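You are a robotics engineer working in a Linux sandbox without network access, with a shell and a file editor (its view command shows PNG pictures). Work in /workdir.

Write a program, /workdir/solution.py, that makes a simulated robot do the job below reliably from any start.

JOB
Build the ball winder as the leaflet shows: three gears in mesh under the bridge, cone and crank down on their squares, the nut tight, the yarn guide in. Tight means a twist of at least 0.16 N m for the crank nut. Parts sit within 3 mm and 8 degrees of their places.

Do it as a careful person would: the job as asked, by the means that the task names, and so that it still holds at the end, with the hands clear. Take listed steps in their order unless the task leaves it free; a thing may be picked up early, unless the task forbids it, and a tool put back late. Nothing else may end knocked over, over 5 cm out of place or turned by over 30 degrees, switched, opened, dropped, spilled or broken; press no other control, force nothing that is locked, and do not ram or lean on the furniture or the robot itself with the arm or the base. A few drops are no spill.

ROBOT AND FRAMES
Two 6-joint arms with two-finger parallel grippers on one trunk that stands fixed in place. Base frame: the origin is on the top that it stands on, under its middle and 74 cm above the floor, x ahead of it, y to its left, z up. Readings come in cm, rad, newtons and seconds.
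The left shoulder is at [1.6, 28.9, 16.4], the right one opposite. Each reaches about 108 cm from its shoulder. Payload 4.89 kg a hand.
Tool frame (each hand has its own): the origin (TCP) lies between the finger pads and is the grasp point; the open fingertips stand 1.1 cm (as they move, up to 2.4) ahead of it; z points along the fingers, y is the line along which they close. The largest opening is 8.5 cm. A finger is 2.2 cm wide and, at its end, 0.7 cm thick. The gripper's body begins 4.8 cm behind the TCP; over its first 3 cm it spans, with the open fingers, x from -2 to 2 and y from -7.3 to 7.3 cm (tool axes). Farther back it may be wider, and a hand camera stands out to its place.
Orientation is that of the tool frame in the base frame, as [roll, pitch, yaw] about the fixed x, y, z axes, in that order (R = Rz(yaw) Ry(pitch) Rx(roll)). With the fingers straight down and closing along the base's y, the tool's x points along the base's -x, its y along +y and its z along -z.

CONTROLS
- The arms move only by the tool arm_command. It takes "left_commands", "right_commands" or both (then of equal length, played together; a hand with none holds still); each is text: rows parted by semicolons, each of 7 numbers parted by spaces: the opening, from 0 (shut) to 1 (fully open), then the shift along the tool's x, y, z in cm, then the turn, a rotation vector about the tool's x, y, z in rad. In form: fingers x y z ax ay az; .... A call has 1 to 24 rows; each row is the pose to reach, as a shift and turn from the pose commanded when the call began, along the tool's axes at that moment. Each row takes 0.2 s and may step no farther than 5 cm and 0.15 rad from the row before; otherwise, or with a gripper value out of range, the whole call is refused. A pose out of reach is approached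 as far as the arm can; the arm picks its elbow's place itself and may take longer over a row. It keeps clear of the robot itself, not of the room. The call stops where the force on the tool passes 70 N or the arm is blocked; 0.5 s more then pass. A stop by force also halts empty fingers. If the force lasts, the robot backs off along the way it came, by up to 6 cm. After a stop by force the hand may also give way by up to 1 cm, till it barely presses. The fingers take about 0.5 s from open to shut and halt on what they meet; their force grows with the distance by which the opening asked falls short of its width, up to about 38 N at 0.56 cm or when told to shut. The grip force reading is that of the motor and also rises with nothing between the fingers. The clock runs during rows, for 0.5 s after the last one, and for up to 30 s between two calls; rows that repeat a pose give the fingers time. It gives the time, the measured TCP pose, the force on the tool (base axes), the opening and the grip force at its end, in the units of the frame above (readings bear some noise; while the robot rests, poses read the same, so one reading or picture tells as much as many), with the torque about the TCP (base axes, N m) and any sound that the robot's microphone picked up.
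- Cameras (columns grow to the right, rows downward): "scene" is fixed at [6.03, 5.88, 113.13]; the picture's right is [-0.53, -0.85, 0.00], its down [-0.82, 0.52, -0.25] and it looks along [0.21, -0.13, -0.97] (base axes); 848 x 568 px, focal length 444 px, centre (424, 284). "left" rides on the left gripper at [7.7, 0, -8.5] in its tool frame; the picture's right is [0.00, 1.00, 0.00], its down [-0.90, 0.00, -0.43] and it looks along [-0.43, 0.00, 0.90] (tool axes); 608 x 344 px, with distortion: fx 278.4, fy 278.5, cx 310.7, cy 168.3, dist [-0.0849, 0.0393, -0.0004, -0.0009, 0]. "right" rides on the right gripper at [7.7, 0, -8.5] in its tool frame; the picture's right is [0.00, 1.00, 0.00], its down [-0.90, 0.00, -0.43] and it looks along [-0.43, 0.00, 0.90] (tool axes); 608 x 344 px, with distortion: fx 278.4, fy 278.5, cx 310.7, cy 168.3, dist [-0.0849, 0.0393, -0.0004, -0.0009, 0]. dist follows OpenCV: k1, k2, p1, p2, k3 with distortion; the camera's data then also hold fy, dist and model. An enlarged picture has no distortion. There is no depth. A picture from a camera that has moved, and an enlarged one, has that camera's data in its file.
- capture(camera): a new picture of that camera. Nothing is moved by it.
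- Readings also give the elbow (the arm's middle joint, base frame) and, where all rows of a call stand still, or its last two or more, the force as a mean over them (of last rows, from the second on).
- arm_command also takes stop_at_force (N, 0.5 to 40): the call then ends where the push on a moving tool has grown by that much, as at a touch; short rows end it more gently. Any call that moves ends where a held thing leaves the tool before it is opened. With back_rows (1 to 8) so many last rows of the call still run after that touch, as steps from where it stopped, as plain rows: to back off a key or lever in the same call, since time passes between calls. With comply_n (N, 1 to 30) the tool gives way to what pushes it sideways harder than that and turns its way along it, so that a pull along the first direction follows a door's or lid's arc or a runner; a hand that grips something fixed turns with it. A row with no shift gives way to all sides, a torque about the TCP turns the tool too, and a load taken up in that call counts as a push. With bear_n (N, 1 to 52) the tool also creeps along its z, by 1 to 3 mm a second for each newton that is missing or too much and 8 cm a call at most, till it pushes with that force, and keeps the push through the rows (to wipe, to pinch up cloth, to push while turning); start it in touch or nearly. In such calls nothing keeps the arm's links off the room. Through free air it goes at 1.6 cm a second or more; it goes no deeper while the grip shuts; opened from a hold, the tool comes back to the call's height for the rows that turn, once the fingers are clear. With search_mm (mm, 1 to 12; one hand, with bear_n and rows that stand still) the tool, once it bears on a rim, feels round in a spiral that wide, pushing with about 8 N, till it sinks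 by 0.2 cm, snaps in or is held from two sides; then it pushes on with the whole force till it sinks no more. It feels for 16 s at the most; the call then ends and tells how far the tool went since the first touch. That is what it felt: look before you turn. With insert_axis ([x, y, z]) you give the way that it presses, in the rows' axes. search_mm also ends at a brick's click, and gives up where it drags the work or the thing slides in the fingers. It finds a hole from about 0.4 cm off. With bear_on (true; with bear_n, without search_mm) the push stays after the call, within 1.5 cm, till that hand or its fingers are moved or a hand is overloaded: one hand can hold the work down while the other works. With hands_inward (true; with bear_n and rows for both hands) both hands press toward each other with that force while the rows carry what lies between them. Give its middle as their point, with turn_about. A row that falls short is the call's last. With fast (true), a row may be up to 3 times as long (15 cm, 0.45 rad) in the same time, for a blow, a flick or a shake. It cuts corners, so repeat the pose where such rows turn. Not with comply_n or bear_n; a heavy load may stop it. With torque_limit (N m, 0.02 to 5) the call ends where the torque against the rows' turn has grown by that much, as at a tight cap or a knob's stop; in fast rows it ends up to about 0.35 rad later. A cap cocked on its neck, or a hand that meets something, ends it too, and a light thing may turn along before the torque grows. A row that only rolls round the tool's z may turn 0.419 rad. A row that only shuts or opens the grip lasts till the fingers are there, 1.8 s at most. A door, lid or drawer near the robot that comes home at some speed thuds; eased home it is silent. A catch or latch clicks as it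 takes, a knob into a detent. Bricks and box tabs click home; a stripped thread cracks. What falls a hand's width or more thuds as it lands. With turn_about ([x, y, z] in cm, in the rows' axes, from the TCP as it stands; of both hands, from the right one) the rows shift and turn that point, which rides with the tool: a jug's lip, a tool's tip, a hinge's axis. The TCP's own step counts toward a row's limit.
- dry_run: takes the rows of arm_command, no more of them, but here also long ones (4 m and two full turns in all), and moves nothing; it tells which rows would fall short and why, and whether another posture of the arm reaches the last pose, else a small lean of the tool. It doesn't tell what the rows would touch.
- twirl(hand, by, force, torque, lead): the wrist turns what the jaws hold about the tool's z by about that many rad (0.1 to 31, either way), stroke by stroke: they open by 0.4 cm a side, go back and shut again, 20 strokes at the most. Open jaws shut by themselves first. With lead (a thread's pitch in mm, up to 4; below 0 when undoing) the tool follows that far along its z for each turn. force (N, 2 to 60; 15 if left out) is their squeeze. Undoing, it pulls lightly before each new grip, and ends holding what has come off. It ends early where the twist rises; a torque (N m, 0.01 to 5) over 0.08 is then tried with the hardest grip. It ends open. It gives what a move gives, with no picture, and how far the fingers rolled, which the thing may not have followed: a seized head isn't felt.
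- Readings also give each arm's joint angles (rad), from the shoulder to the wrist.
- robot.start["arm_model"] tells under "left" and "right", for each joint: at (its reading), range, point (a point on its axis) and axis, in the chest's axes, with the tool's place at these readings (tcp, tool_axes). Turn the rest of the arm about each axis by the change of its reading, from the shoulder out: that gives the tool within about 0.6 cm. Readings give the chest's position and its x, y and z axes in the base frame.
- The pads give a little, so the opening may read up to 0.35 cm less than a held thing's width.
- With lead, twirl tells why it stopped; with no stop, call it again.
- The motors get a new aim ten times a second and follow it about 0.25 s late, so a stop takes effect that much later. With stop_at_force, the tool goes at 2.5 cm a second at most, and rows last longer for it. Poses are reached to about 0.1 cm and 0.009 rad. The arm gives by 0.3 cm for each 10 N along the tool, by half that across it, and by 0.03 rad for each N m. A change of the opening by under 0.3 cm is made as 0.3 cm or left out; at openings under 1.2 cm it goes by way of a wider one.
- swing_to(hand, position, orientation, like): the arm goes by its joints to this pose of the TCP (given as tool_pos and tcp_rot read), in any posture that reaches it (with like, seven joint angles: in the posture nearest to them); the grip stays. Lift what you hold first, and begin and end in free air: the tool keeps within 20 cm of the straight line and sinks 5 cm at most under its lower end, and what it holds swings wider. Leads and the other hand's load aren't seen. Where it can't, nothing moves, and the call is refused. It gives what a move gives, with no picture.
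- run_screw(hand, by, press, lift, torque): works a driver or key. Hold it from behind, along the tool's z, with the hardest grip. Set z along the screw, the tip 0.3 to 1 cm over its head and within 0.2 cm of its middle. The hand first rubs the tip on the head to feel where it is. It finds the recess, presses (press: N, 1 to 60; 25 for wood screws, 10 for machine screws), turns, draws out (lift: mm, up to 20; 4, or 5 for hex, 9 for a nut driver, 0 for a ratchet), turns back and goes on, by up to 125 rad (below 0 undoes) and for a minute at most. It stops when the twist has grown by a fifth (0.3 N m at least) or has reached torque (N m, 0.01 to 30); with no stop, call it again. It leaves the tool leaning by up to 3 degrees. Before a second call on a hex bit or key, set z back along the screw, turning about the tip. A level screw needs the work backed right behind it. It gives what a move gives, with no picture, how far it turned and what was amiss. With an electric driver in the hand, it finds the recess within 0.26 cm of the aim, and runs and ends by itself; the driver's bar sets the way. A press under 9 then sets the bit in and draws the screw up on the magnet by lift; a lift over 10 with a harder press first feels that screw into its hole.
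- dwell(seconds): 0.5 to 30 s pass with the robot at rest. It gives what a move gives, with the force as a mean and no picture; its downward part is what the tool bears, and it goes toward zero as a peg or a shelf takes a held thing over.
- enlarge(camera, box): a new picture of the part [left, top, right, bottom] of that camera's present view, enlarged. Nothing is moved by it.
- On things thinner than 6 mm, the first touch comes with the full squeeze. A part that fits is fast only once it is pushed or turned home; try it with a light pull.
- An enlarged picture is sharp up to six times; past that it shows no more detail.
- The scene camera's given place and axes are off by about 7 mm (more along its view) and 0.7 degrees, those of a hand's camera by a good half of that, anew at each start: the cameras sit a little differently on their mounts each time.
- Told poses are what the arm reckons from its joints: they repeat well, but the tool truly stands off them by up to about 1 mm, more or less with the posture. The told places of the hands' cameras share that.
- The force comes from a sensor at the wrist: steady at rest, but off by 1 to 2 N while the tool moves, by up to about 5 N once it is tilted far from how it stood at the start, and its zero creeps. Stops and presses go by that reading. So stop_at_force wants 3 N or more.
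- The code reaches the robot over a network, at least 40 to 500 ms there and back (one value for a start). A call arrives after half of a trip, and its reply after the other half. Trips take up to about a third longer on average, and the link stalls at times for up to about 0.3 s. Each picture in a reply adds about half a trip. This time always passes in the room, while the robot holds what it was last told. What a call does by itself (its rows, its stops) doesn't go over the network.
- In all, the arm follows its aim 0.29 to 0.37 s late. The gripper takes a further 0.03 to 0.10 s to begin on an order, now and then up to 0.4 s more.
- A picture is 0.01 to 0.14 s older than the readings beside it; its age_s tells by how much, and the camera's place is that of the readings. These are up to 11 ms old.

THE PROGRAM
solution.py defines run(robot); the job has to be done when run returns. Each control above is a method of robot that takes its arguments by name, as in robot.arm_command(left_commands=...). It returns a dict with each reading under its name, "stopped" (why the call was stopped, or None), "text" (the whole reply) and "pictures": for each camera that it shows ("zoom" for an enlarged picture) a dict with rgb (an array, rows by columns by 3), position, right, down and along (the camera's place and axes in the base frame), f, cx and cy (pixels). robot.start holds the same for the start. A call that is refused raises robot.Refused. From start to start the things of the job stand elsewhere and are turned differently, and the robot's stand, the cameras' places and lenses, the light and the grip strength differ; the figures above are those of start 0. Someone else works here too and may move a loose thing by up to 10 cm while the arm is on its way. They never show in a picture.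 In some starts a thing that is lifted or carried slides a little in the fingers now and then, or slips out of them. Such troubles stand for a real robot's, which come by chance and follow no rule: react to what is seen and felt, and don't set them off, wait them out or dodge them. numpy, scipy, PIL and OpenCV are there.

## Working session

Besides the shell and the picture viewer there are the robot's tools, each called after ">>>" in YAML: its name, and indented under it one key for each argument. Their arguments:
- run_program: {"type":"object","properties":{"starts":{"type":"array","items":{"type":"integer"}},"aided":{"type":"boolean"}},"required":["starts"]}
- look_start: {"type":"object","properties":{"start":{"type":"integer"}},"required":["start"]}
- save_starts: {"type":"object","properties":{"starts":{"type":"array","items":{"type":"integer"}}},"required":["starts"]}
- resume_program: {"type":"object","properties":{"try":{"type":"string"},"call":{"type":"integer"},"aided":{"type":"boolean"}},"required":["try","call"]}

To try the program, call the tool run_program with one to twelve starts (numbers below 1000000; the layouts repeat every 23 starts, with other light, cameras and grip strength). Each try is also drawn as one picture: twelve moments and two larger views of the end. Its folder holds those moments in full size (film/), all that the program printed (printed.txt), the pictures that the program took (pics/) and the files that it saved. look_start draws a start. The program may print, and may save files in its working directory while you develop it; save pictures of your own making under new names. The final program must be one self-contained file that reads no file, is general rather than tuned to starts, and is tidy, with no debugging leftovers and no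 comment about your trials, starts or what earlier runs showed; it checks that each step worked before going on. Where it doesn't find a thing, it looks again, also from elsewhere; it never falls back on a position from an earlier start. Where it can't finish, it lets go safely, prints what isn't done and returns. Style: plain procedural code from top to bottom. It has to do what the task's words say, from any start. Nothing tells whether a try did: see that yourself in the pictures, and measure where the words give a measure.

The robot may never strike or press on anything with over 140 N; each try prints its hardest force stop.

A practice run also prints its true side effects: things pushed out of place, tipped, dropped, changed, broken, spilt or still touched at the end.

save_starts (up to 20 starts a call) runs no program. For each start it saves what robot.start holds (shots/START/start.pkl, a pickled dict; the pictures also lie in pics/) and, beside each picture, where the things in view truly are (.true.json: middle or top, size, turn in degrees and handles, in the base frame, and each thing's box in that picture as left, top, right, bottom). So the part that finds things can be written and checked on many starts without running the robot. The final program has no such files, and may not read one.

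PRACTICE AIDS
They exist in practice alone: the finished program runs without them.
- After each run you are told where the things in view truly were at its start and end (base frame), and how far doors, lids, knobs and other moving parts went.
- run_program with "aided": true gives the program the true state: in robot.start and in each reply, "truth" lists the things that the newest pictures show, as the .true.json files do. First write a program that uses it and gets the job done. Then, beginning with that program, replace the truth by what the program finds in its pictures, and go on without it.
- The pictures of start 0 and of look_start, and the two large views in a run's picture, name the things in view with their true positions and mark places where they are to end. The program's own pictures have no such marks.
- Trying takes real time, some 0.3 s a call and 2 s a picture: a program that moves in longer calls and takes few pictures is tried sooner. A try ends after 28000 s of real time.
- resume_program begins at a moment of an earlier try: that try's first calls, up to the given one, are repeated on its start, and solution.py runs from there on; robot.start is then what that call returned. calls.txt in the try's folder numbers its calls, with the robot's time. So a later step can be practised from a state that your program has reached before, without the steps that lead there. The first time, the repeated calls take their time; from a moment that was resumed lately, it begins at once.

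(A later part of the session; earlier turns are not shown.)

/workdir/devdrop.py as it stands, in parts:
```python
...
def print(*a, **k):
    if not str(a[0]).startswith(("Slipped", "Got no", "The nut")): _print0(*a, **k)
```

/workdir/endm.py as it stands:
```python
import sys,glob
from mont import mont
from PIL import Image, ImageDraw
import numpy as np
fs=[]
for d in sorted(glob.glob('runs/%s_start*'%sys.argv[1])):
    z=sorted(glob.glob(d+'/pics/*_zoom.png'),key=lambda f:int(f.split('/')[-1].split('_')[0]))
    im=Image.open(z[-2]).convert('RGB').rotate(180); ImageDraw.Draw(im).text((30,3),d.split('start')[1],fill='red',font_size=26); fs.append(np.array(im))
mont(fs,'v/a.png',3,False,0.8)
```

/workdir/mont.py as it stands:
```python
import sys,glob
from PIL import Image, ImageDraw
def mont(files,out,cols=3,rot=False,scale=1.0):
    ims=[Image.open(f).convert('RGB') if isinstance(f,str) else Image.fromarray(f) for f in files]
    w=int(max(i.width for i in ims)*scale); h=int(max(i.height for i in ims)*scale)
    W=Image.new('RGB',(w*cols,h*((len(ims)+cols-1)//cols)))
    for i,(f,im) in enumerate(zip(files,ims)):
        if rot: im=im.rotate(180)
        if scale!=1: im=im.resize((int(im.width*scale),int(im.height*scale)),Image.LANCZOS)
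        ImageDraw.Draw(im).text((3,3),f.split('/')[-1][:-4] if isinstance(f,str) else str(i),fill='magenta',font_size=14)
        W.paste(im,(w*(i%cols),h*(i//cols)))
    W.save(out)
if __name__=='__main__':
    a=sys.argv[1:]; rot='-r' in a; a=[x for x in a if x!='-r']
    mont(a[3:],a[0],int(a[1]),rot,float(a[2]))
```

View /workdir/v/a.png

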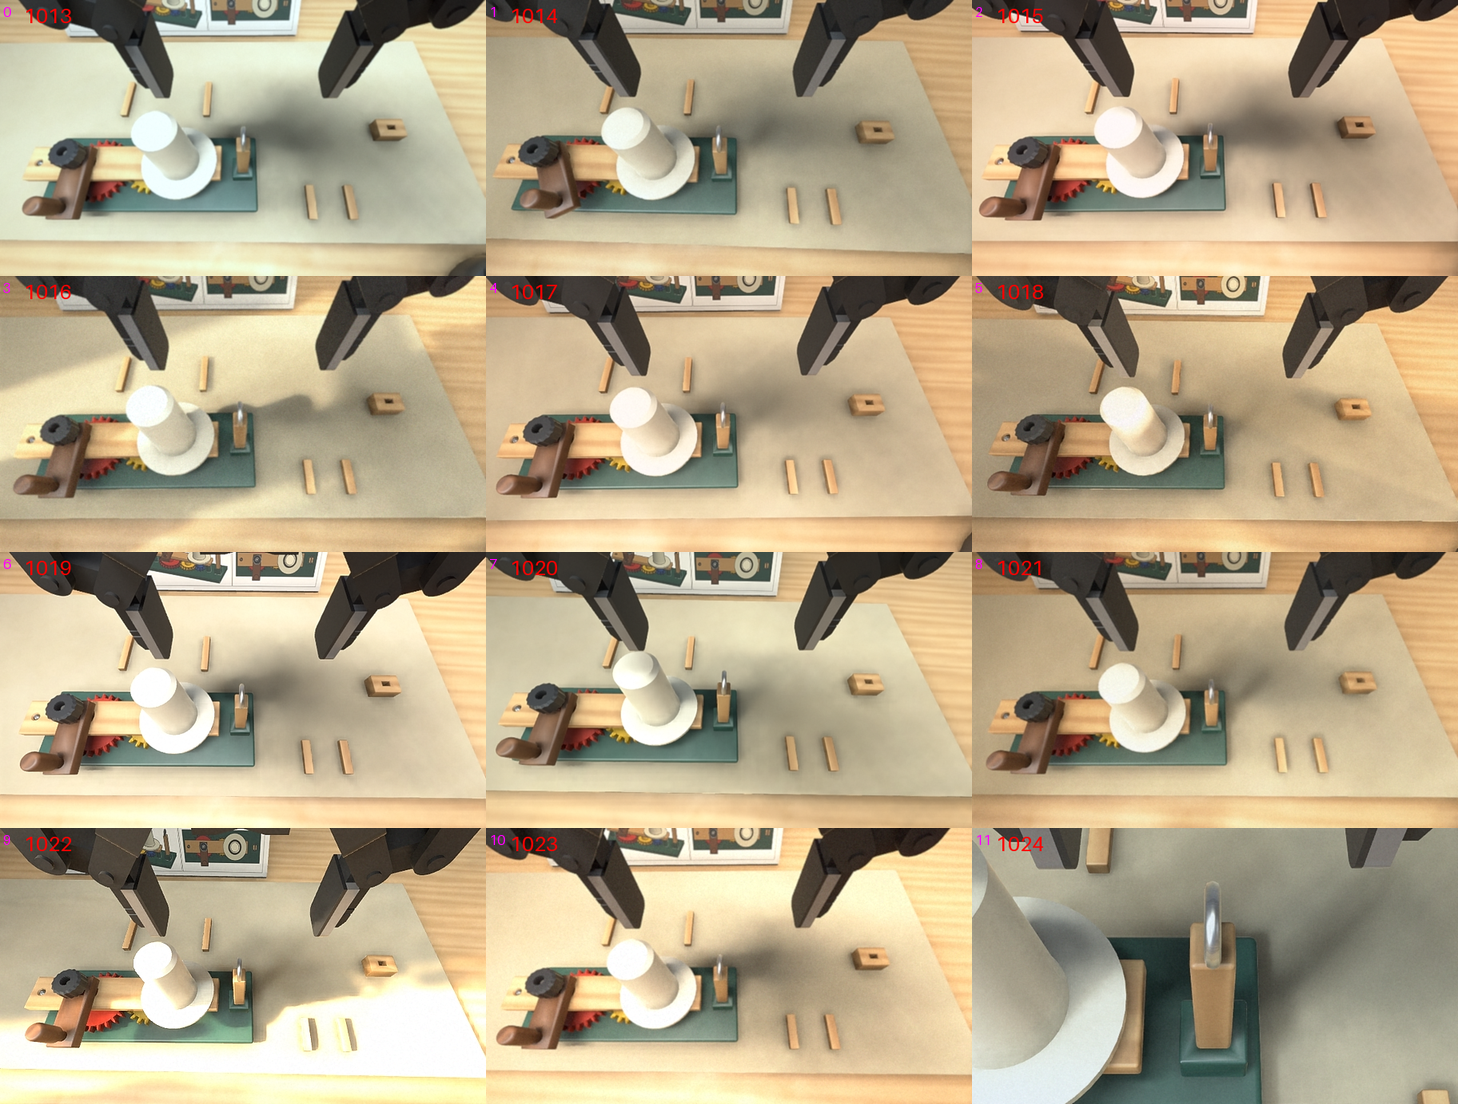

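View /workdir/runs/045_start1024/film.png

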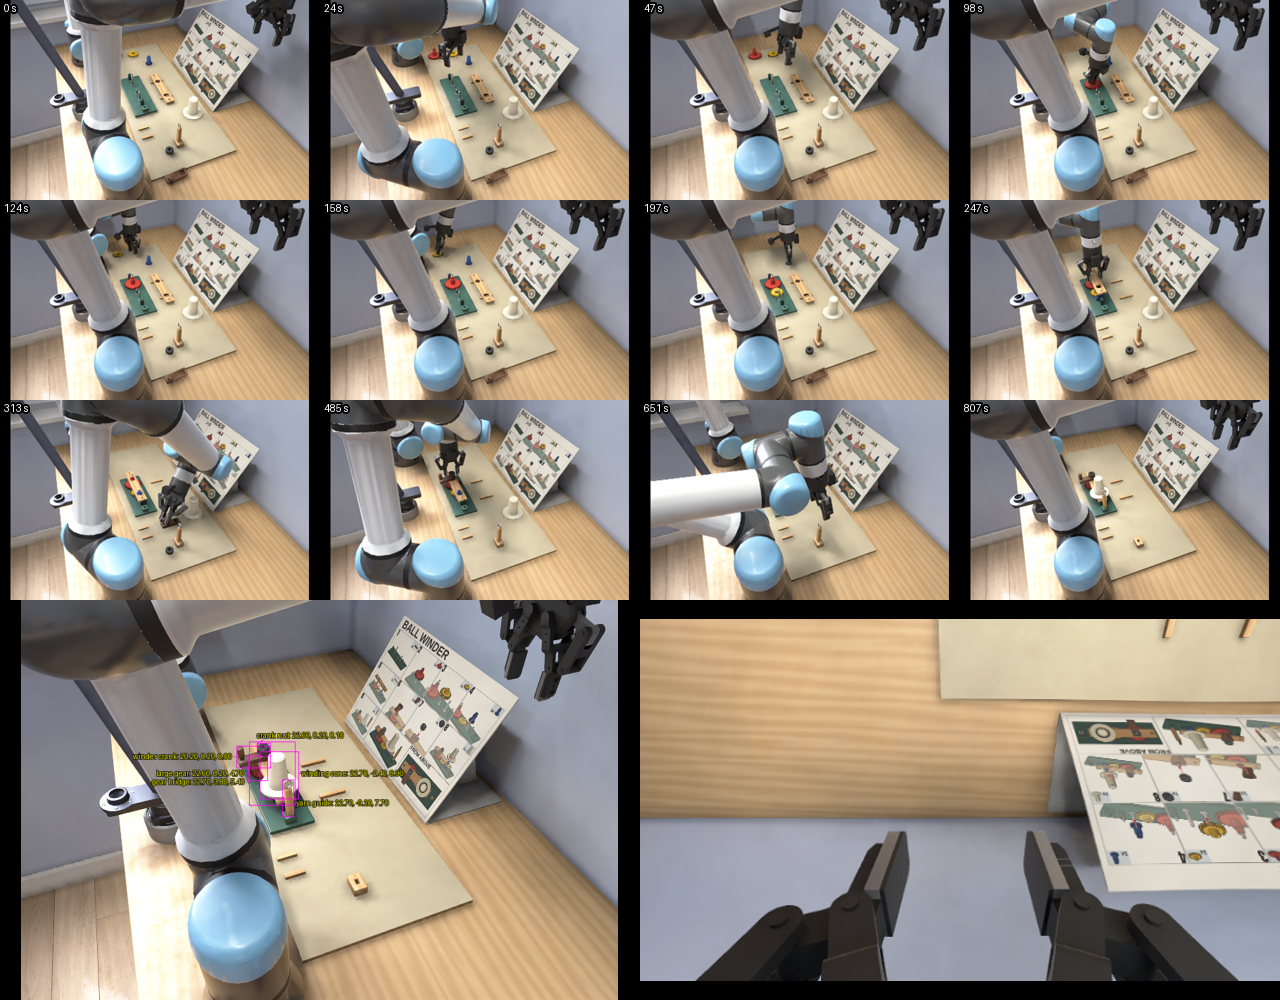

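>>> run_program:
  starts: [1025,1026,1027,1028,1029,1030,1031,1032,1033,1034,1035,1036]

```text
start 1025: the program ran to its end; ended at 750 s after 324 calls; force stops 0; side effects: none; picture: runs/046_start1025/film.png
truly, at the start (base frame, cm): large gear middle [21.3, 25.0, 3.3], turned 175.0 degrees; idler gear middle [34.4, 30.8, 2.1], turned 71.0 degrees; small gear middle [36.6, 17.8, 3.3], turned -23.0 degrees; gear bridge middle [39.2, -2.9, 2.2], turned -90.0 degrees; winding cone middle [42.2, -24.9, 4.9], turned 146.0 degrees; winder crank middle [15.8, -27.2, 2.2], turned 47.0 degrees; yarn guide middle [33.7, -34.0, 6.5], turned -90.0 degrees; crank nut middle [22.8, -34.4, 1.9], turned -29.0 degrees; ball winder leaflet middle [63.0, -4.9, 13.3], turned -90.0 degrees; winder project board middle [35.7, -3.0, 1.4], turned -90.0 degrees; winder base middle [27.7, -3.0, 4.7], turned -90.0 degrees
truly, at the end (base frame, cm): large gear middle [27.6, 3.1, 4.7], turned -180.0 degrees; idler gear middle [27.7, -3.3, 3.5], turned -20.0 degrees; gear bridge middle [27.6, -1.2, 5.4], turned -90.0 degrees; winding cone middle [27.6, -7.5, 9.9], turned 179.0 degrees; winder crank middle [25.2, 3.1, 8.0], turned 180.0 degrees; yarn guide middle [27.7, -14.3, 7.7], turned 0.0 degrees; crank nut middle [27.6, 3.1, 8.1], turned -34.0 degrees
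The nut holds against 0.43 N m.
The winder is built.

start 1026: the program ran to its end; ended at 712 s after 350 calls; force stops 0; side effects: none; picture: runs/046_start1026/film.png
truly, at the start (base frame, cm): large gear middle [17.9, 26.5, 3.3], turned -1.0 degrees; idler gear middle [30.8, 30.5, 2.1], turned 158.0 degrees; small gear middle [42.4, 6.1, 3.3], turned 171.0 degrees; gear bridge middle [34.2, 2.0, 2.2], turned -90.0 degrees; winding cone middle [34.6, -19.6, 4.9], turned -134.0 degrees; yarn guide middle [28.7, -29.0, 6.5], turned -90.0 degrees; crank nut middle [18.7, -42.2, 1.4], turned -2.0 degrees; ball winder leaflet middle [58.1, -0.5, 13.3], turned -90.0 degrees; winder project board middle [30.7, 2.0, 1.4], turned -90.0 degrees
truly, at the end (base frame, cm): large gear middle [22.8, 8.2, 4.7], turned 0.0 degrees; idler gear middle [22.8, 1.8, 3.5], turned 100.0 degrees; small gear middle [22.8, -2.4, 4.7], turned 128.0 degrees; gear bridge middle [22.8, 3.8, 5.4], turned -90.0 degrees; winding cone middle [22.8, -2.4, 9.9], turned -142.0 degrees; winder crank middle [20.5, 8.2, 8.0], turned 180.0 degrees; yarn guide middle [22.8, -9.2, 7.7], turned 1.0 degrees; crank nut middle [22.8, 8.2, 8.1], turned 124.0 degrees
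The nut holds against 0.54 N m.
The winder is built.

start 1027: the program ran to its end; ended at 747 s after 327 calls; force stops 0; side effects: none; picture: runs/046_start1027/film.png
truly, at the start (base frame, cm): large gear middle [20.6, 35.2, 3.3], turned -163.0 degrees; idler gear middle [36.5, 34.4, 2.1], turned -137.0 degrees; small gear middle [30.6, 18.9, 3.3], turned -162.0 degrees; gear bridge middle [34.2, 2.0, 2.2], turned -90.0 degrees; winding cone middle [35.5, -18.8, 4.9], turned -135.0 degrees; winder crank middle [18.7, -25.4, 3.6], turned -131.0 degrees; yarn guide middle [28.7, -29.0, 6.5], turned -90.0 degrees; crank nut middle [19.8, -34.9, 1.9], turned 35.0 degrees; ball winder leaflet middle [58.5, 2.0, 13.3], turned -90.0 degrees; winder project board middle [30.7, 2.0, 1.4], turned -90.0 degrees; winder base middle [22.7, 2.0, 4.7], turned -90.0 degrees
truly, at the end (base frame, cm): large gear middle [22.6, 8.2, 4.7], turned 180.0 degrees; idler gear middle [22.6, 1.8, 3.5], turned -179.0 degrees; gear bridge middle [22.7, 3.9, 5.4], turned -90.0 degrees; winding cone middle [22.7, -2.4, 9.9], turned -110.0 degrees; winder crank middle [20.3, 8.2, 8.0], turned 180.0 degrees; yarn guide middle [22.7, -9.2, 7.7], turned 3.0 degrees; crank nut middle [22.6, 8.2, 8.1], turned -56.0 degrees
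The nut holds against 0.23 N m.
The winder is built.

start 1028: the program ran to its end; ended at 681 s after 350 calls; force stops 0; side effects: none; picture: runs/046_start1028/film.png
truly, at the start (base frame, cm): large gear middle [17.8, 22.6, 3.0], turned -175.0 degrees; idler gear middle [38.6, 39.9, 2.1], turned -176.0 degrees; small gear middle [49.0, 2.0, 3.3], turned 119.0 degrees; gear bridge middle [39.2, 2.1, 2.2], turned -90.0 degrees; winding cone middle [43.3, -18.1, 4.9], turned 139.0 degrees; winder crank middle [15.6, -8.8, 2.2], turned -27.0 degrees; yarn guide middle [33.7, -29.0, 6.5], turned -90.0 degrees; crank nut middle [24.4, -14.1, 1.9], turned -70.0 degrees; ball winder leaflet middle [63.5, 2.0, 13.3], turned -90.0 degrees; winder project board middle [35.7, 2.0, 1.4], turned -90.0 degrees; winder base middle [27.7, 2.0, 4.7], turned -90.0 degrees
truly, at the end (base frame, cm): large gear middle [27.6, 8.2, 4.7], turned -180.0 degrees; idler gear middle [27.6, 1.8, 3.5], turned 120.0 degrees; small gear middle [27.6, -2.4, 4.7], turned 90.0 degrees; gear bridge middle [27.5, 3.8, 5.4], turned -90.0 degrees; winding cone middle [27.7, -2.5, 9.9], turned 90.0 degrees; winder crank middle [25.2, 8.2, 8.0], turned 180.0 degrees; yarn guide middle [27.7, -9.2, 7.7], turned -179.0 degrees; crank nut middle [27.5, 8.2, 8.1], turned -78.0 degrees
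Slipped from the fingers: idler
The nut holds against 0.45 N m.
Slipped from the fingers: cone
The winder is built.

start 1029: the program ran to its end; ended at 596 s after 322 calls; force stops 0; side effects: none; picture: runs/046_start1029/film.png
truly, at the start (base frame, cm): large gear middle [20.4, 33.7, 3.3], turned -139.0 degrees; idler gear middle [35.2, 27.0, 2.1], turned 98.0 degrees; small gear middle [31.9, 17.9, 3.3], turned -87.0 degrees; gear bridge middle [34.2, 2.0, 2.2], turned -90.0 degrees; winding cone middle [35.6, -20.1, 4.9], turned -152.0 degrees; winder crank middle [9.9, -20.1, 2.2], turned -67.0 degrees; yarn guide middle [28.7, -29.0, 6.5], turned -90.0 degrees; crank nut middle [25.9, -37.4, 1.9], turned 85.0 degrees; ball winder leaflet middle [58.5, 2.0, 13.3], turned -90.0 degrees; winder project board middle [30.7, 2.0, 1.4], turned -90.0 degrees; winder base middle [22.7, 2.0, 4.7], turned -90.0 degrees
truly, at the end (base frame, cm): large gear middle [22.6, 8.1, 4.7], turned 180.0 degrees; idler gear middle [22.6, 1.8, 3.5], turned 61.0 degrees; gear bridge middle [22.7, 3.8, 5.4], turned -90.0 degrees; winding cone middle [22.7, -2.5, 9.9], turned -131.0 degrees; winder crank middle [20.2, 8.1, 8.0], turned 180.0 degrees; yarn guide middle [22.7, -9.3, 7.7], turned 1.0 degrees; crank nut middle [22.6, 8.1, 8.1], turned 79.0 degrees
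The nut holds against 0.51 N m.
The winder is built.

start 1030: the program ran to its end; ended at 630 s after 326 calls; force stops 0; side effects: none; picture: runs/046_start1030/film.png
truly, at the start (base frame, cm): idler gear middle [43.0, 29.7, 2.1], turned -81.0 degrees; small gear middle [47.5, -2.6, 3.3], turned 27.0 degrees; gear bridge middle [39.2, 2.1, 2.2], turned -90.0 degrees; winding cone middle [42.5, -17.1, 4.9], turned -153.0 degrees; winder crank middle [28.1, -39.6, 3.1], turned 87.0 degrees; yarn guide middle [33.7, -29.0, 6.5], turned -90.0 degrees; crank nut middle [29.4, -27.2, 1.9], turned -104.0 degrees; ball winder leaflet middle [63.5, 2.0, 13.3], turned -90.0 degrees
truly, at the end (base frame, cm): large gear middle [27.5, 8.2, 4.7], turned -89.0 degrees; gear bridge middle [27.6, 3.8, 5.4], turned -89.0 degrees; winding cone middle [27.6, -2.5, 9.9], turned -130.0 degrees; winder crank middle [25.1, 8.2, 8.0], turned -180.0 degrees; yarn guide middle [27.7, -9.2, 7.7], turned 1.0 degrees; crank nut middle [27.5, 8.2, 8.1], turned -78.0 degrees
The nut holds against 0.57 N m.
The winder is built.

start 1031: the program ran to its end; ended at 822 s after 429 calls; force stops 0; side effects: none; picture: runs/046_start1031/film.png
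truly, at the start (base frame, cm): large gear middle [20.7, 37.9, 3.3], turned -131.0 degrees; idler gear middle [31.6, 31.6, 2.1], turned 17.0 degrees; small gear middle [41.5, 13.1, 3.3], turned -95.0 degrees; gear bridge middle [34.2, 2.0, 2.2], turned -90.0 degrees; winding cone middle [35.0, -17.6, 4.9], turned -97.0 degrees; winder crank middle [20.0, -19.8, 3.4], turned 2.0 degrees; yarn guide middle [28.7, -29.0, 6.5], turned -90.0 degrees; crank nut middle [23.6, -28.3, 1.9], turned 56.0 degrees; ball winder leaflet middle [58.5, 2.0, 13.3], turned -90.0 degrees; winder project board middle [30.7, 2.0, 1.4], turned -90.0 degrees
truly, at the end (base frame, cm): large gear middle [22.7, 8.2, 4.7], turned -180.0 degrees; idler gear middle [22.7, 1.8, 3.5], turned -19.0 degrees; small gear middle [22.7, -2.4, 4.7], turned -161.0 degrees; gear bridge middle [22.6, 3.8, 5.4], turned -89.0 degrees; winding cone middle [22.7, -2.5, 9.9], turned -72.0 degrees; winder crank middle [20.3, 8.2, 8.0], turned 180.0 degrees; yarn guide middle [22.7, -9.2, 7.7], turned 0.0 degrees; crank nut middle [22.6, 8.2, 8.1], turned 11.0 degrees
The nut holds against 0.37 N m.
The winder is built.

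start 1032: the program ran to its end; ended at 795 s after 410 calls; force stops 0; side effects: none; picture: runs/046_start1032/film.png
truly, at the start (base frame, cm): large gear middle [22.5, 39.7, 3.3], turned -90.0 degrees; idler gear middle [38.4, 31.6, 2.1], turned -65.0 degrees; small gear middle [42.1, 12.0, 3.3], turned 170.0 degrees; gear bridge middle [34.2, 2.0, 2.2], turned -90.0 degrees; winding cone middle [29.8, -16.9, 4.9], turned 99.0 degrees; winder crank middle [12.9, 0.5, 2.7], turned 103.0 degrees; yarn guide middle [28.7, -29.0, 6.5], turned -90.0 degrees; crank nut middle [16.5, -34.1, 1.9], turned 158.0 degrees; ball winder leaflet middle [58.5, 2.0, 13.3], turned -90.0 degrees; winder project board middle [30.7, 2.0, 1.4], turned -90.0 degrees
truly, at the end (base frame, cm): large gear middle [22.5, 8.2, 4.7], turned -90.0 degrees; idler gear middle [22.6, 1.8, 3.5], turned -119.0 degrees; gear bridge middle [22.6, 3.8, 5.4], turned -89.0 degrees; winding cone middle [22.6, -2.5, 9.9], turned 125.0 degrees; winder crank middle [20.2, 8.1, 8.0], turned -180.0 degrees; yarn guide middle [22.7, -9.3, 7.7], turned 1.0 degrees; crank nut middle [22.5, 8.2, 8.1], turned 147.0 degrees
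Got no hold on: idler
The nut holds against 0.34 N m.
The winder is built.

start 1033: the program ran to its end; ended at 772 s after 392 calls; force stops 0; side effects: none; picture: runs/046_start1033/film.png
truly, at the start (base frame, cm): large gear middle [11.9, -4.3, 2.9], turned 83.0 degrees; idler gear middle [29.9, 38.8, 2.1], turned 39.0 degrees; small gear middle [33.4, 21.7, 3.3], turned -6.0 degrees; gear bridge middle [34.2, 2.1, 2.2], turned -90.0 degrees; winding cone middle [28.7, -19.0, 4.9], turned -90.0 degrees; yarn guide middle [28.7, -29.0, 6.5], turned -90.0 degrees; crank nut middle [24.7, -29.7, 1.9], turned 73.0 degrees; ball winder leaflet middle [58.5, 2.0, 13.3], turned -90.0 degrees; winder project board middle [30.7, 2.0, 1.4], turned -90.0 degrees
truly, at the end (base frame, cm): large gear middle [22.6, 8.2, 4.7], turned -18.0 degrees; idler gear middle [22.7, 1.8, 3.5], turned 28.0 degrees; gear bridge middle [22.6, 3.8, 5.4], turned -90.0 degrees; winding cone middle [22.6, -2.4, 9.9], turned -106.0 degrees; winder crank middle [20.3, 8.9, 8.0], turned 163.0 degrees; yarn guide middle [22.7, -9.2, 7.7], turned 0.0 degrees; crank nut middle [22.6, 8.2, 8.1], turned -144.0 degrees
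The nut holds against 0.29 N m.
Slipped from the fingers: cone
The winder is built.

start 1034: the program ran to its end; ended at 823 s after 355 calls; force stops 0; side effects: none; picture: runs/046_start1034/film.png
truly, at the start (base frame, cm): large gear middle [16.0, 25.0, 2.9], turned -30.0 degrees; small gear middle [40.7, 13.5, 3.3], turned -34.0 degrees; gear bridge middle [39.2, -3.0, 2.2], turned -90.0 degrees; winding cone middle [33.7, -24.0, 4.9], turned -90.0 degrees; winder crank middle [18.0, -28.5, 2.8], turned -20.0 degrees; yarn guide middle [33.7, -34.0, 6.5], turned -90.0 degrees; crank nut middle [28.6, -41.4, 1.9], turned -66.0 degrees; ball winder leaflet middle [63.5, -3.0, 13.3], turned -90.0 degrees; winder project board middle [35.7, -3.0, 1.4], turned -90.0 degrees; winder base middle [27.7, -3.0, 4.7], turned -90.0 degrees
truly, at the end (base frame, cm): small gear middle [27.6, -7.4, 4.7], turned -88.0 degrees; gear bridge middle [27.6, -1.2, 5.4], turned -89.0 degrees; winding cone middle [27.7, -7.4, 9.9], turned -88.0 degrees; yarn guide middle [27.7, -14.2, 7.7], turned 0.0 degrees
The nut holds against 0.29 N m.
The winder is built.

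start 1035: the program ran to its end; ended at 710 s after 372 calls; force stops 0; side effects: none; picture: runs/046_start1035/film.png
truly, at the start (base frame, cm): large gear middle [16.7, 22.2, 2.9], turned -145.0 degrees; idler gear middle [36.9, 32.2, 2.1], turned 68.0 degrees; small gear middle [38.9, 14.9, 3.3], turned -53.0 degrees; gear bridge middle [39.2, -2.9, 2.2], turned -90.0 degrees; winding cone middle [45.6, -21.3, 4.9], turned -108.0 degrees; winder crank middle [18.0, -32.6, 2.8], turned -50.0 degrees; yarn guide middle [33.7, -34.0, 6.5], turned -90.0 degrees; crank nut middle [11.9, -3.3, 1.0], turned -32.0 degrees; ball winder leaflet middle [63.5, -3.0, 13.3], turned -90.0 degrees; winder project board middle [35.7, -3.0, 1.4], turned -90.0 degrees; winder base middle [27.7, -3.0, 4.7], turned -90.0 degrees
truly, at the end (base frame, cm): large gear middle [27.6, 3.2, 4.7], turned 180.0 degrees; idler gear middle [27.6, -3.2, 3.5], turned 21.0 degrees; gear bridge middle [27.6, -1.1, 5.4], turned -90.0 degrees; winding cone middle [27.6, -7.4, 9.9], turned -89.0 degrees; winder crank middle [25.2, 3.2, 8.0], turned 180.0 degrees; yarn guide middle [27.7, -14.2, 7.7], turned 1.0 degrees; crank nut middle [27.6, 3.2, 8.1], turned 170.0 degrees
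The nut holds against 0.32 N m.
The winder is built.

start 1036: the program ran to its end; ended at 682 s after 358 calls; force stops 0; side effects: none; picture: runs/046_start1036/film.png
truly, at the start (base frame, cm): large gear middle [23.3, 23.1, 3.3], turned -158.0 degrees; idler gear middle [34.2, 34.5, 2.1], turned -52.0 degrees; small gear middle [40.3, 3.4, 3.3], turned -161.0 degrees; gear bridge middle [34.2, -3.0, 2.2], turned -90.0 degrees; winding cone middle [33.6, -21.2, 4.9], turned -78.0 degrees; winder crank middle [11.8, -7.8, 2.2], turned 62.0 degrees; yarn guide middle [28.7, -34.0, 6.5], turned -90.0 degrees; crank nut middle [23.7, -32.0, 1.9], turned 77.0 degrees; ball winder leaflet middle [58.5, -3.0, 13.3], turned -90.0 degrees; winder project board middle [30.7, -3.0, 1.4], turned -90.0 degrees
truly, at the end (base frame, cm): large gear middle [22.5, 3.1, 4.7], turned -179.0 degrees; idler gear middle [22.6, -3.2, 3.5], turned -80.0 degrees; gear bridge middle [22.6, -1.2, 5.4], turned -89.0 degrees; winding cone middle [22.6, -7.5, 9.9], turned -103.0 degrees; winder crank middle [20.1, 3.1, 8.0], turned -179.0 degrees; yarn guide middle [22.7, -14.3, 7.7], turned 1.0 degrees; crank nut middle [22.5, 3.1, 8.1], turned 80.0 degrees
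Got no hold on: idler
The nut holds against 0.30 N m.
The winder is built.
```

```bash
cd /workdir && python3 endm.py 046; grep -h -E "Slipped|no hold" runs/04[56]_start*/printed.txt | sort | uniq -c; grep -l "Slipped" runs/04[56]_start*/printed.txt; grep -l "no hold" runs/04[56]_start*/printed.txt; grep -h "nut holds" runs/04[56]_start*/printed.txt | sort | sed -n '1p;$p'; cmp solution.py runs/046_start1036/solution.py && echo same
```

```text
      3 Got no hold on: idler
      2 Slipped from the fingers: cone
      1 Slipped from the fingers: guide
      1 Slipped from the fingers: idler
      3 Slipped from the fingers: large
runs/045_start1015/printed.txt
runs/045_start1021/printed.txt
runs/045_start1024/printed.txt
runs/046_start1028/printed.txt
runs/046_start1033/printed.txt
runs/045_start1024/printed.txt
runs/046_start1032/printed.txt
runs/046_start1036/printed.txt
The nut holds against 0.23 N m.
The nut holds against 0.57 N m.
same
```

View /workdir/v/a.png

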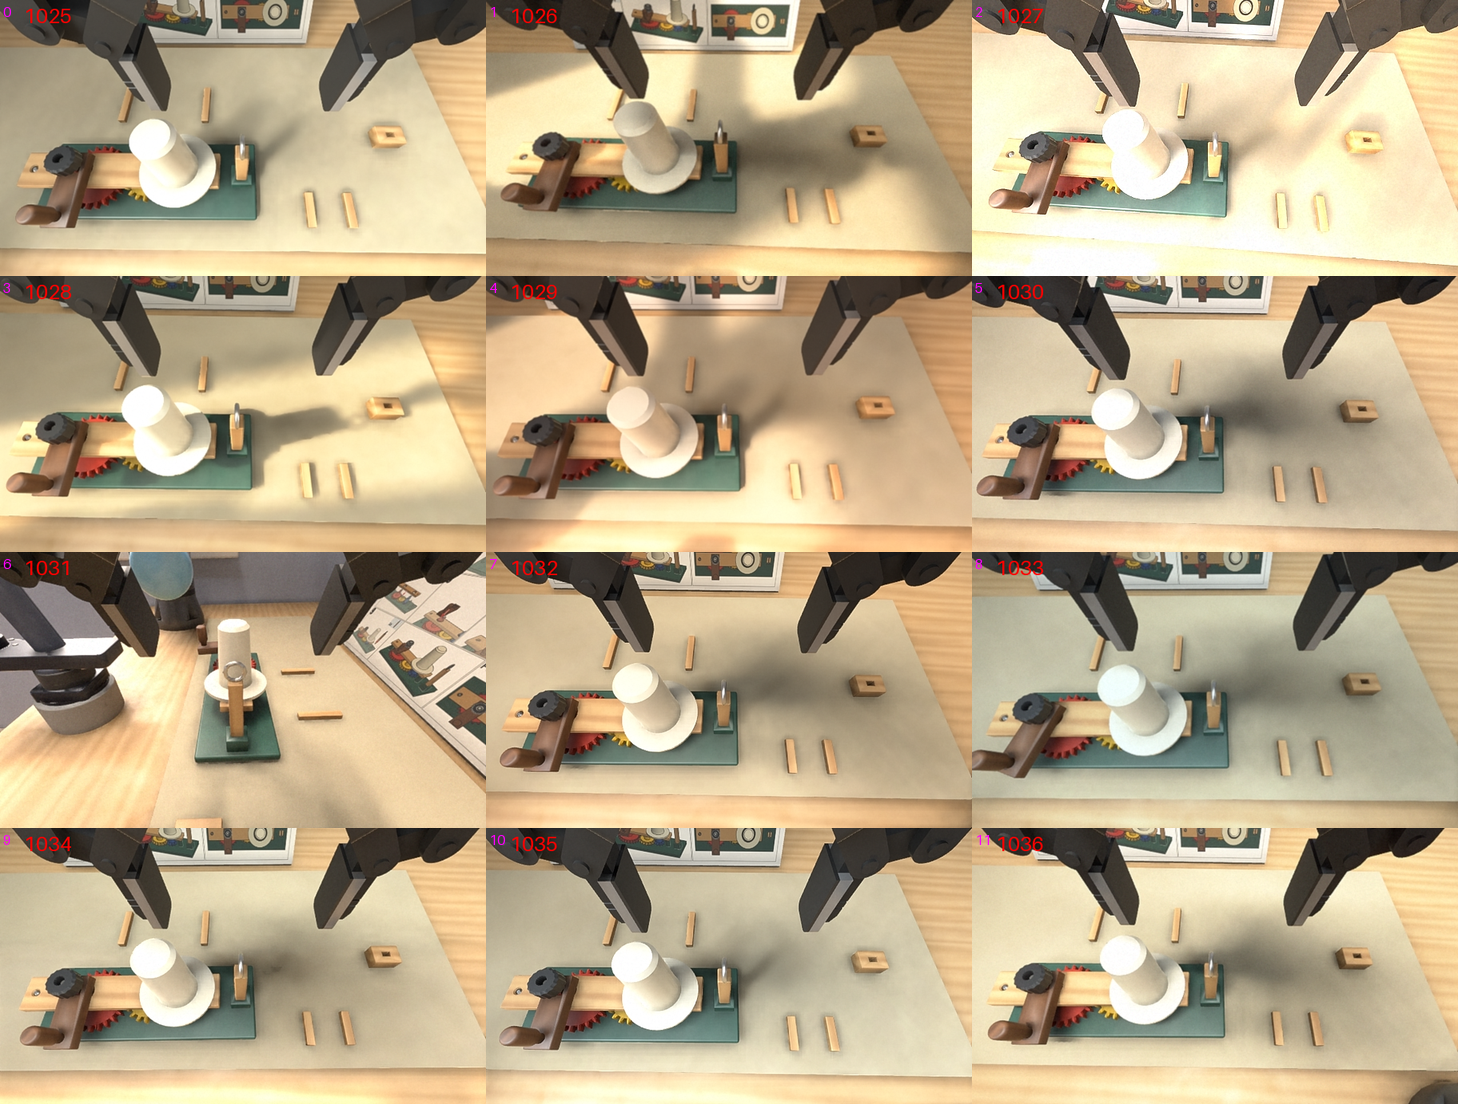

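View /workdir/runs/046_start1034/film.png

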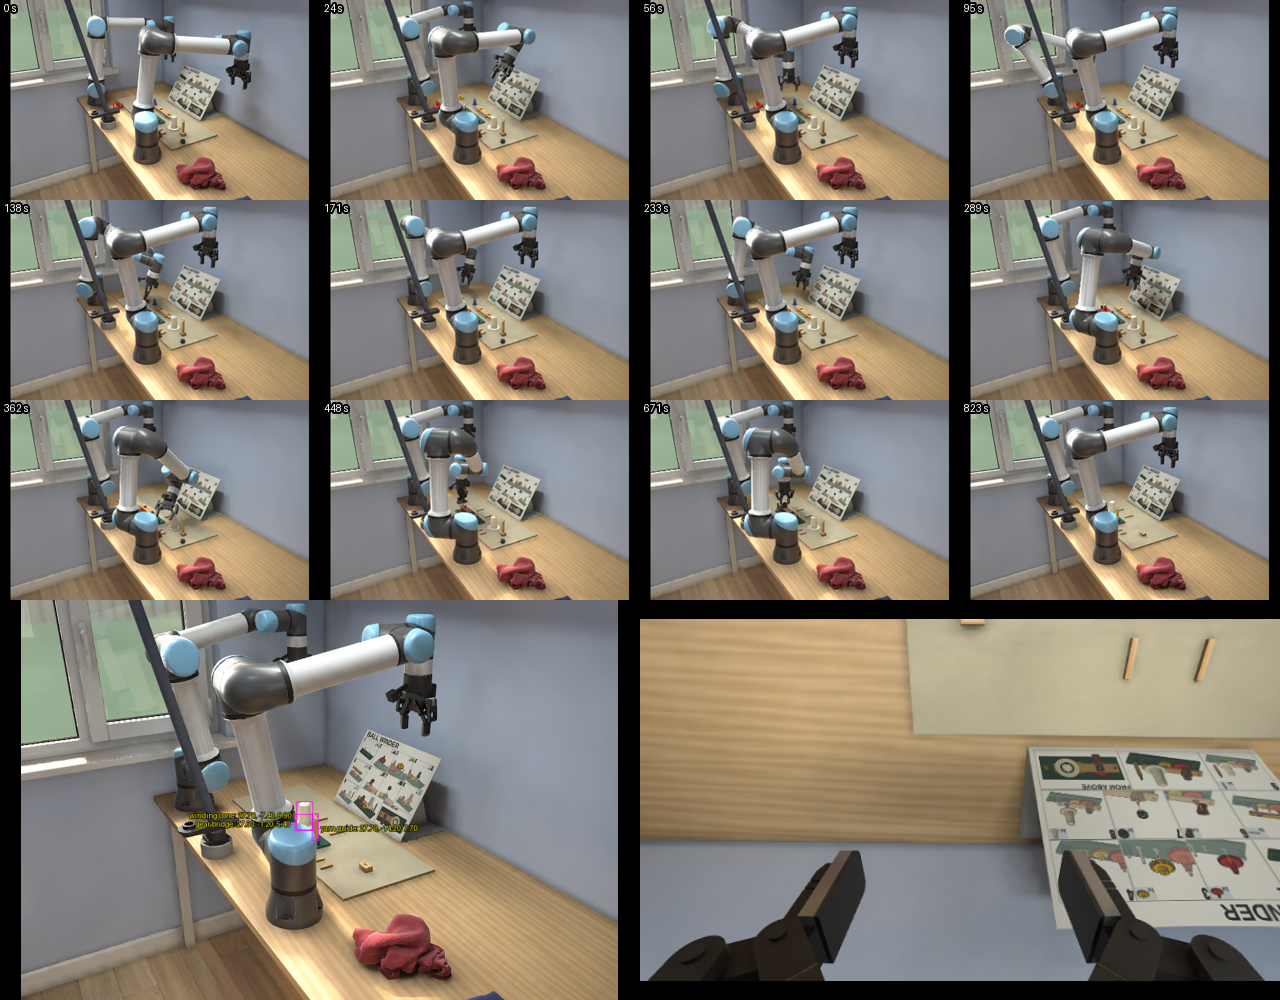

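```bash
cd /workdir && cat mont.py | head -30; tail -130 runs/046_start1031/calls.txt | cut -c1-150 | awk 'NR%1==0' | head -135
```

```text
import sys,glob
from PIL import Image, ImageDraw
def mont(files,out,cols=3,rot=False,scale=1.0):
    ims=[Image.open(f).convert('RGB') if isinstance(f,str) else Image.fromarray(f) for f in files]
    w=int(max(i.width for i in ims)*scale); h=int(max(i.height for i in ims)*scale)
    W=Image.new('RGB',(w*cols,h*((len(ims)+cols-1)//cols)))
    for i,(f,im) in enumerate(zip(files,ims)):
        if rot: im=im.rotate(180)
        if scale!=1: im=im.resize((int(im.width*scale),int(im.height*scale)),Image.LANCZOS)
        ImageDraw.Draw(im).text((3,3),f.split('/')[-1][:-4] if isinstance(f,str) else str(i),fill='magenta',font_size=14)
        W.paste(im,(w*(i%cols),h*(i//cols)))
    W.save(out)
if __name__=='__main__':
    a=sys.argv[1:]; rot='-r' in a; a=[x for x in a if x!='-r']
    mont(a[3:],a[0],int(a[1]),rot,float(a[2]))
300 591.8 s dwell
301 591.9 s enlarge
302 593.1 s dry_run
303 594.6 s arm_command
304 595.7 s dwell
305 595.8 s enlarge
306 597.5 s arm_command
307 600.4 s arm_command
308 602.0 s arm_command
309 603.5 s arm_command
310 603.8 s dry_run
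311 607.3 s arm_command
312 608.4 s dwell
313 608.4 s enlarge
314 608.8 s enlarge
315 610.0 s arm_command
316 611.9 s arm_command
317 614.0 s arm_command
318 616.2 s arm_command
319 617.7 s arm_command
320 619.7 s arm_command
321 622.6 s arm_command
322 626.1 s arm_command
323 627.7 s arm_command
324 629.4 s arm_command
325 631.0 s arm_command
326 632.0 s dwell
327 632.1 s enlarge
328 632.3 s enlarge
329 632.7 s dry_run
330 635.0 s arm_command
331 636.1 s dwell
332 636.2 s enlarge
333 637.7 s dry_run
334 642.2 s arm_command
335 643.3 s dwell
336 643.4 s enlarge
337 645.0 s arm_command
338 647.9 s arm_command
339 648.8 s arm_command
340 650.3 s arm_command
341 650.5 s dry_run
342 654.0 s arm_command
343 655.1 s dwell
344 655.1 s enlarge
345 655.4 s enlarge
346 656.9 s arm_command
347 659.8 s arm_command
348 677.1 s arm_command
349 679.4 s arm_command
350 680.9 s arm_command
351 682.6 s arm_command
352 684.2 s arm_command
353 685.2 s dwell
354 685.3 s enlarge
355 685.6 s enlarge
356 685.9 s dry_run
357 687.0 s arm_command
358 688.1 s dwell
359 688.1 s enlarge
360 698.5 s dry_run
361 700.0 s arm_command
362 701.0 s dwell
363 701.1 s enlarge
364 702.1 s dry_run
365 703.8 s arm_command
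366 704.9 s dwell
367 704.9 s enlarge
368 715.4 s dry_run
369 717.5 s arm_command
370 718.5 s dwell
371 718.6 s enlarge
372 731.1 s dry_run
373 733.8 s arm_command
374 734.9 s dwell
375 735.0 s enlarge
376 736.6 s dry_run
377 737.5 s arm_command
378 738.6 s dwell
379 738.7 s enlarge
380 740.2 s dry_run
381 741.1 s arm_command
382 742.2 s dwell
383 742.3 s enlarge
384 743.3 s arm_command
385 746.0 s arm_command
386 747.1 s arm_command
387 748.6 s arm_command
388 749.7 s dwell
389 749.8 s enlarge
390 750.5 s dry_run
391 755.6 s arm_command
392 758.8 s arm_command
393 759.9 s arm_command
394 761.6 s arm_command
395 761.8 s dry_run
396 763.5 s arm_command
397 764.6 s dwell
398 764.7 s enlarge
399 769.1 s dry_run
400 771.1 s arm_command
401 772.2 s dwell
402 772.3 s enlarge
403 778.6 s dry_run
404 784.1 s arm_command
405 785.1 s dwell
406 785.2 s enlarge
407 790.5 s dry_run
408 791.5 s arm_command
409 792.8 s dwell
410 792.9 s enlarge
411 794.5 s arm_command
412 797.5 s arm_command
413 798.5 s arm_command
414 800.1 s arm_command
415 800.6 s dry_run
416 805.5 s arm_command
417 806.5 s dwell
418 806.6 s enlarge
419 806.9 s enlarge
420 808.2 s arm_command
421 812.1 s arm_command
422 813.6 s arm_command
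423 815.3 s arm_command
424 816.9 s arm_command
425 817.9 s dwell
426 818.0 s enlarge
427 818.2 s enlarge
428 818.4 s dry_run
429 822.1 s arm_command
```

```bash
cd /workdir && python3 - <<'E'
import glob
from mont import mont
from PIL import Image, ImageDraw
import numpy as np
d='runs/046_start1031'
z=sorted(glob.glob(d+'/pics/*_zoom.png'),key=lambda f:int(f.split('/')[-1].split('_')[0]))
print(len(z))
fs=[]
for f in z[-20:]:
    im=Image.open(f).convert('RGB').rotate(180).resize((608,344)); ImageDraw.Draw(im).text((40,3),f.split('/')[-1],fill='red',font_size=30); fs.append(np.array(im))
mont(fs,'v/b.png',4,False,0.6)
E
```

```text
92
```

View /workdir/v/b.png

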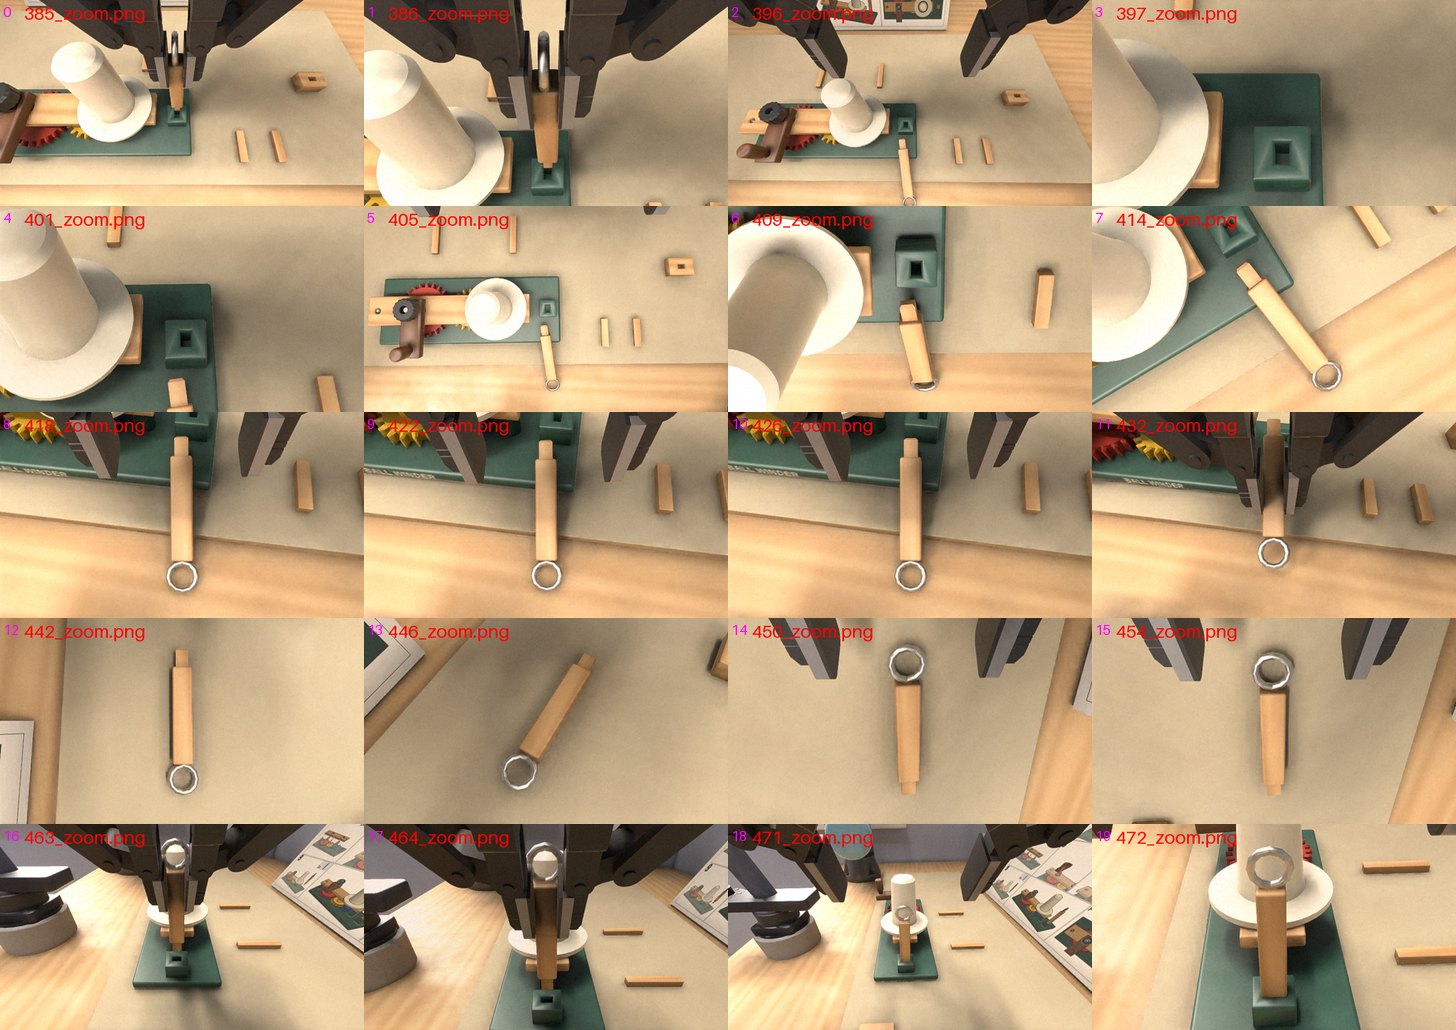

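```bash
cd /workdir && cp solution.py final_046.py && rm -rf src_046 && cp -r src src_046 && cat > solution.py <<'E'
def run(robot):
    print(robot.start["text"][:1200])
    r = robot.enlarge(camera="right", box=[200, 60, 440, 196])
    for t in r.get("truth", []):
        if "guide" in str(t) or "base" in str(t):
            print(t)
    robot.capture(camera="right")
E
cat runs/046_start1031/pics/386_zoom.json | head -c 900; ls runs/046_start1031/film
```

```text
{"position": [15.16, -9.22, 22.26], "right": [-0.0097, 1.0, -0.0011], "down": [0.9027, 0.0092, 0.4302], "along": [0.4302, 0.0031, -0.9028], "f": 456.5, "cx": 296.5, "cy": 79.2, "age_s": 0.135}00_0s.png
01_23s.png
02_63s.png
03_98s.png
04_125s.png
05_157s.png
06_202s.png
07_258s.png
08_326s.png
09_522s.png
10_677s.png
11_822s.png
```

>>> resume_program:
  try: "046_start1031"
  call: 347
  aided: true

```text
start 1031: the program ran to its end; ended at 660 s after 2 calls; force stops 0; side effects: bw guide is still touched; picture: runs/047_start1031/film.png
truly, at the start (base frame, cm): large gear middle [20.7, 37.9, 3.3], turned -131.0 degrees; idler gear middle [31.6, 31.6, 2.1], turned 17.0 degrees; small gear middle [41.5, 13.1, 3.3], turned -95.0 degrees; gear bridge middle [34.2, 2.0, 2.2], turned -90.0 degrees; winding cone middle [35.0, -17.6, 4.9], turned -97.0 degrees; winder crank middle [20.0, -19.8, 3.4], turned 2.0 degrees; yarn guide middle [28.7, -29.0, 6.5], turned -90.0 degrees; crank nut middle [23.6, -28.3, 1.9], turned 56.0 degrees; ball winder leaflet middle [58.5, 2.0, 13.3], turned -90.0 degrees; winder project board middle [30.7, 2.0, 1.4], turned -90.0 degrees
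truly, at the end (base frame, cm): large gear middle [22.6, 8.2, 4.7], turned -180.0 degrees; idler gear middle [22.7, 1.8, 3.5], turned -19.0 degrees; small gear middle [22.7, -2.4, 4.7], turned -162.0 degrees; gear bridge middle [22.6, 3.8, 5.4], turned -89.0 degrees; winding cone middle [22.7, -2.5, 9.9], turned -72.0 degrees; winder crank middle [20.3, 8.2, 8.0], turned 180.0 degrees; yarn guide middle [22.9, -9.2, 9.1], turned 1.0 degrees; crank nut middle [22.6, 8.2, 8.1], turned 11.0 degrees; winder base middle [22.6, 2.0, 4.7], turned -90.0 degrees; winder project board middle [30.7, 2.0, 1.4], turned -90.0 degrees; ball winder leaflet middle [58.5, 2.0, 13.3], turned -90.0 degrees
time: 659.8
left_tool_pos: [48.0, 34.95, 41.96]
left_tcp_rot: [3.138, 0.0, 3.136]
left_ft_force: [1.3, -0.4, 0.2]
left_moment: [0.04, 0.17, -0.02]
left_width: 8.49
left_grasp_force: 0.2
left_joint angles: [-0.152, -0.187, 0.0, 1.552, 1.365, 1.574, -0.157]
left_elbow: [-1.69, 40.1, 58.19]
right_tool_pos: [22.65, -9.24, 12.4]
right_tcp_rot: [3.137, 0.038, -3.122]
right_ft_force: [-0.1, 0.4, 1.0]
right_moment: [-0.07, -0.01, 0.02]
right_width: 1.2
right_grasp_force: 28.3
right_joint angles: [0.742, -0.215, 0.0, 2.37, 2.189, 1.592, 0.723]
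right_elbow: [-1.09, -47.61, 57.89]
right joints allow a turn about the tool's z of: [2.269, -3.665]
chest position: [0.02, 0.02, 16.41]
chest axes: [[1.0, 0.0, 0.0], [0.0, 1.0, 0.0], [0.0, 0.0, 1.0]]
stopped in row 12 (right hand): the force on the tool changed by as much as was asked; the commanded pose now lies on the row's line, as far along as the tool got
{'name': 'yarn guide', 'centre': [22.9, -9.2, 9.1], 'size': [2.1, 1.2, 10.4], 'yaw': 1.0, 'tilt': 2, 'foot_top_z': [3.8, 14.3]}
{'name': 'winder base', 'centre': [22.6, 2.0, 4.7], 'size': [26.0, 9.6, 7.6], 'yaw': -90.0, 'tilt': 0, 'foot_top_z': [0.9, 8.5]}
```

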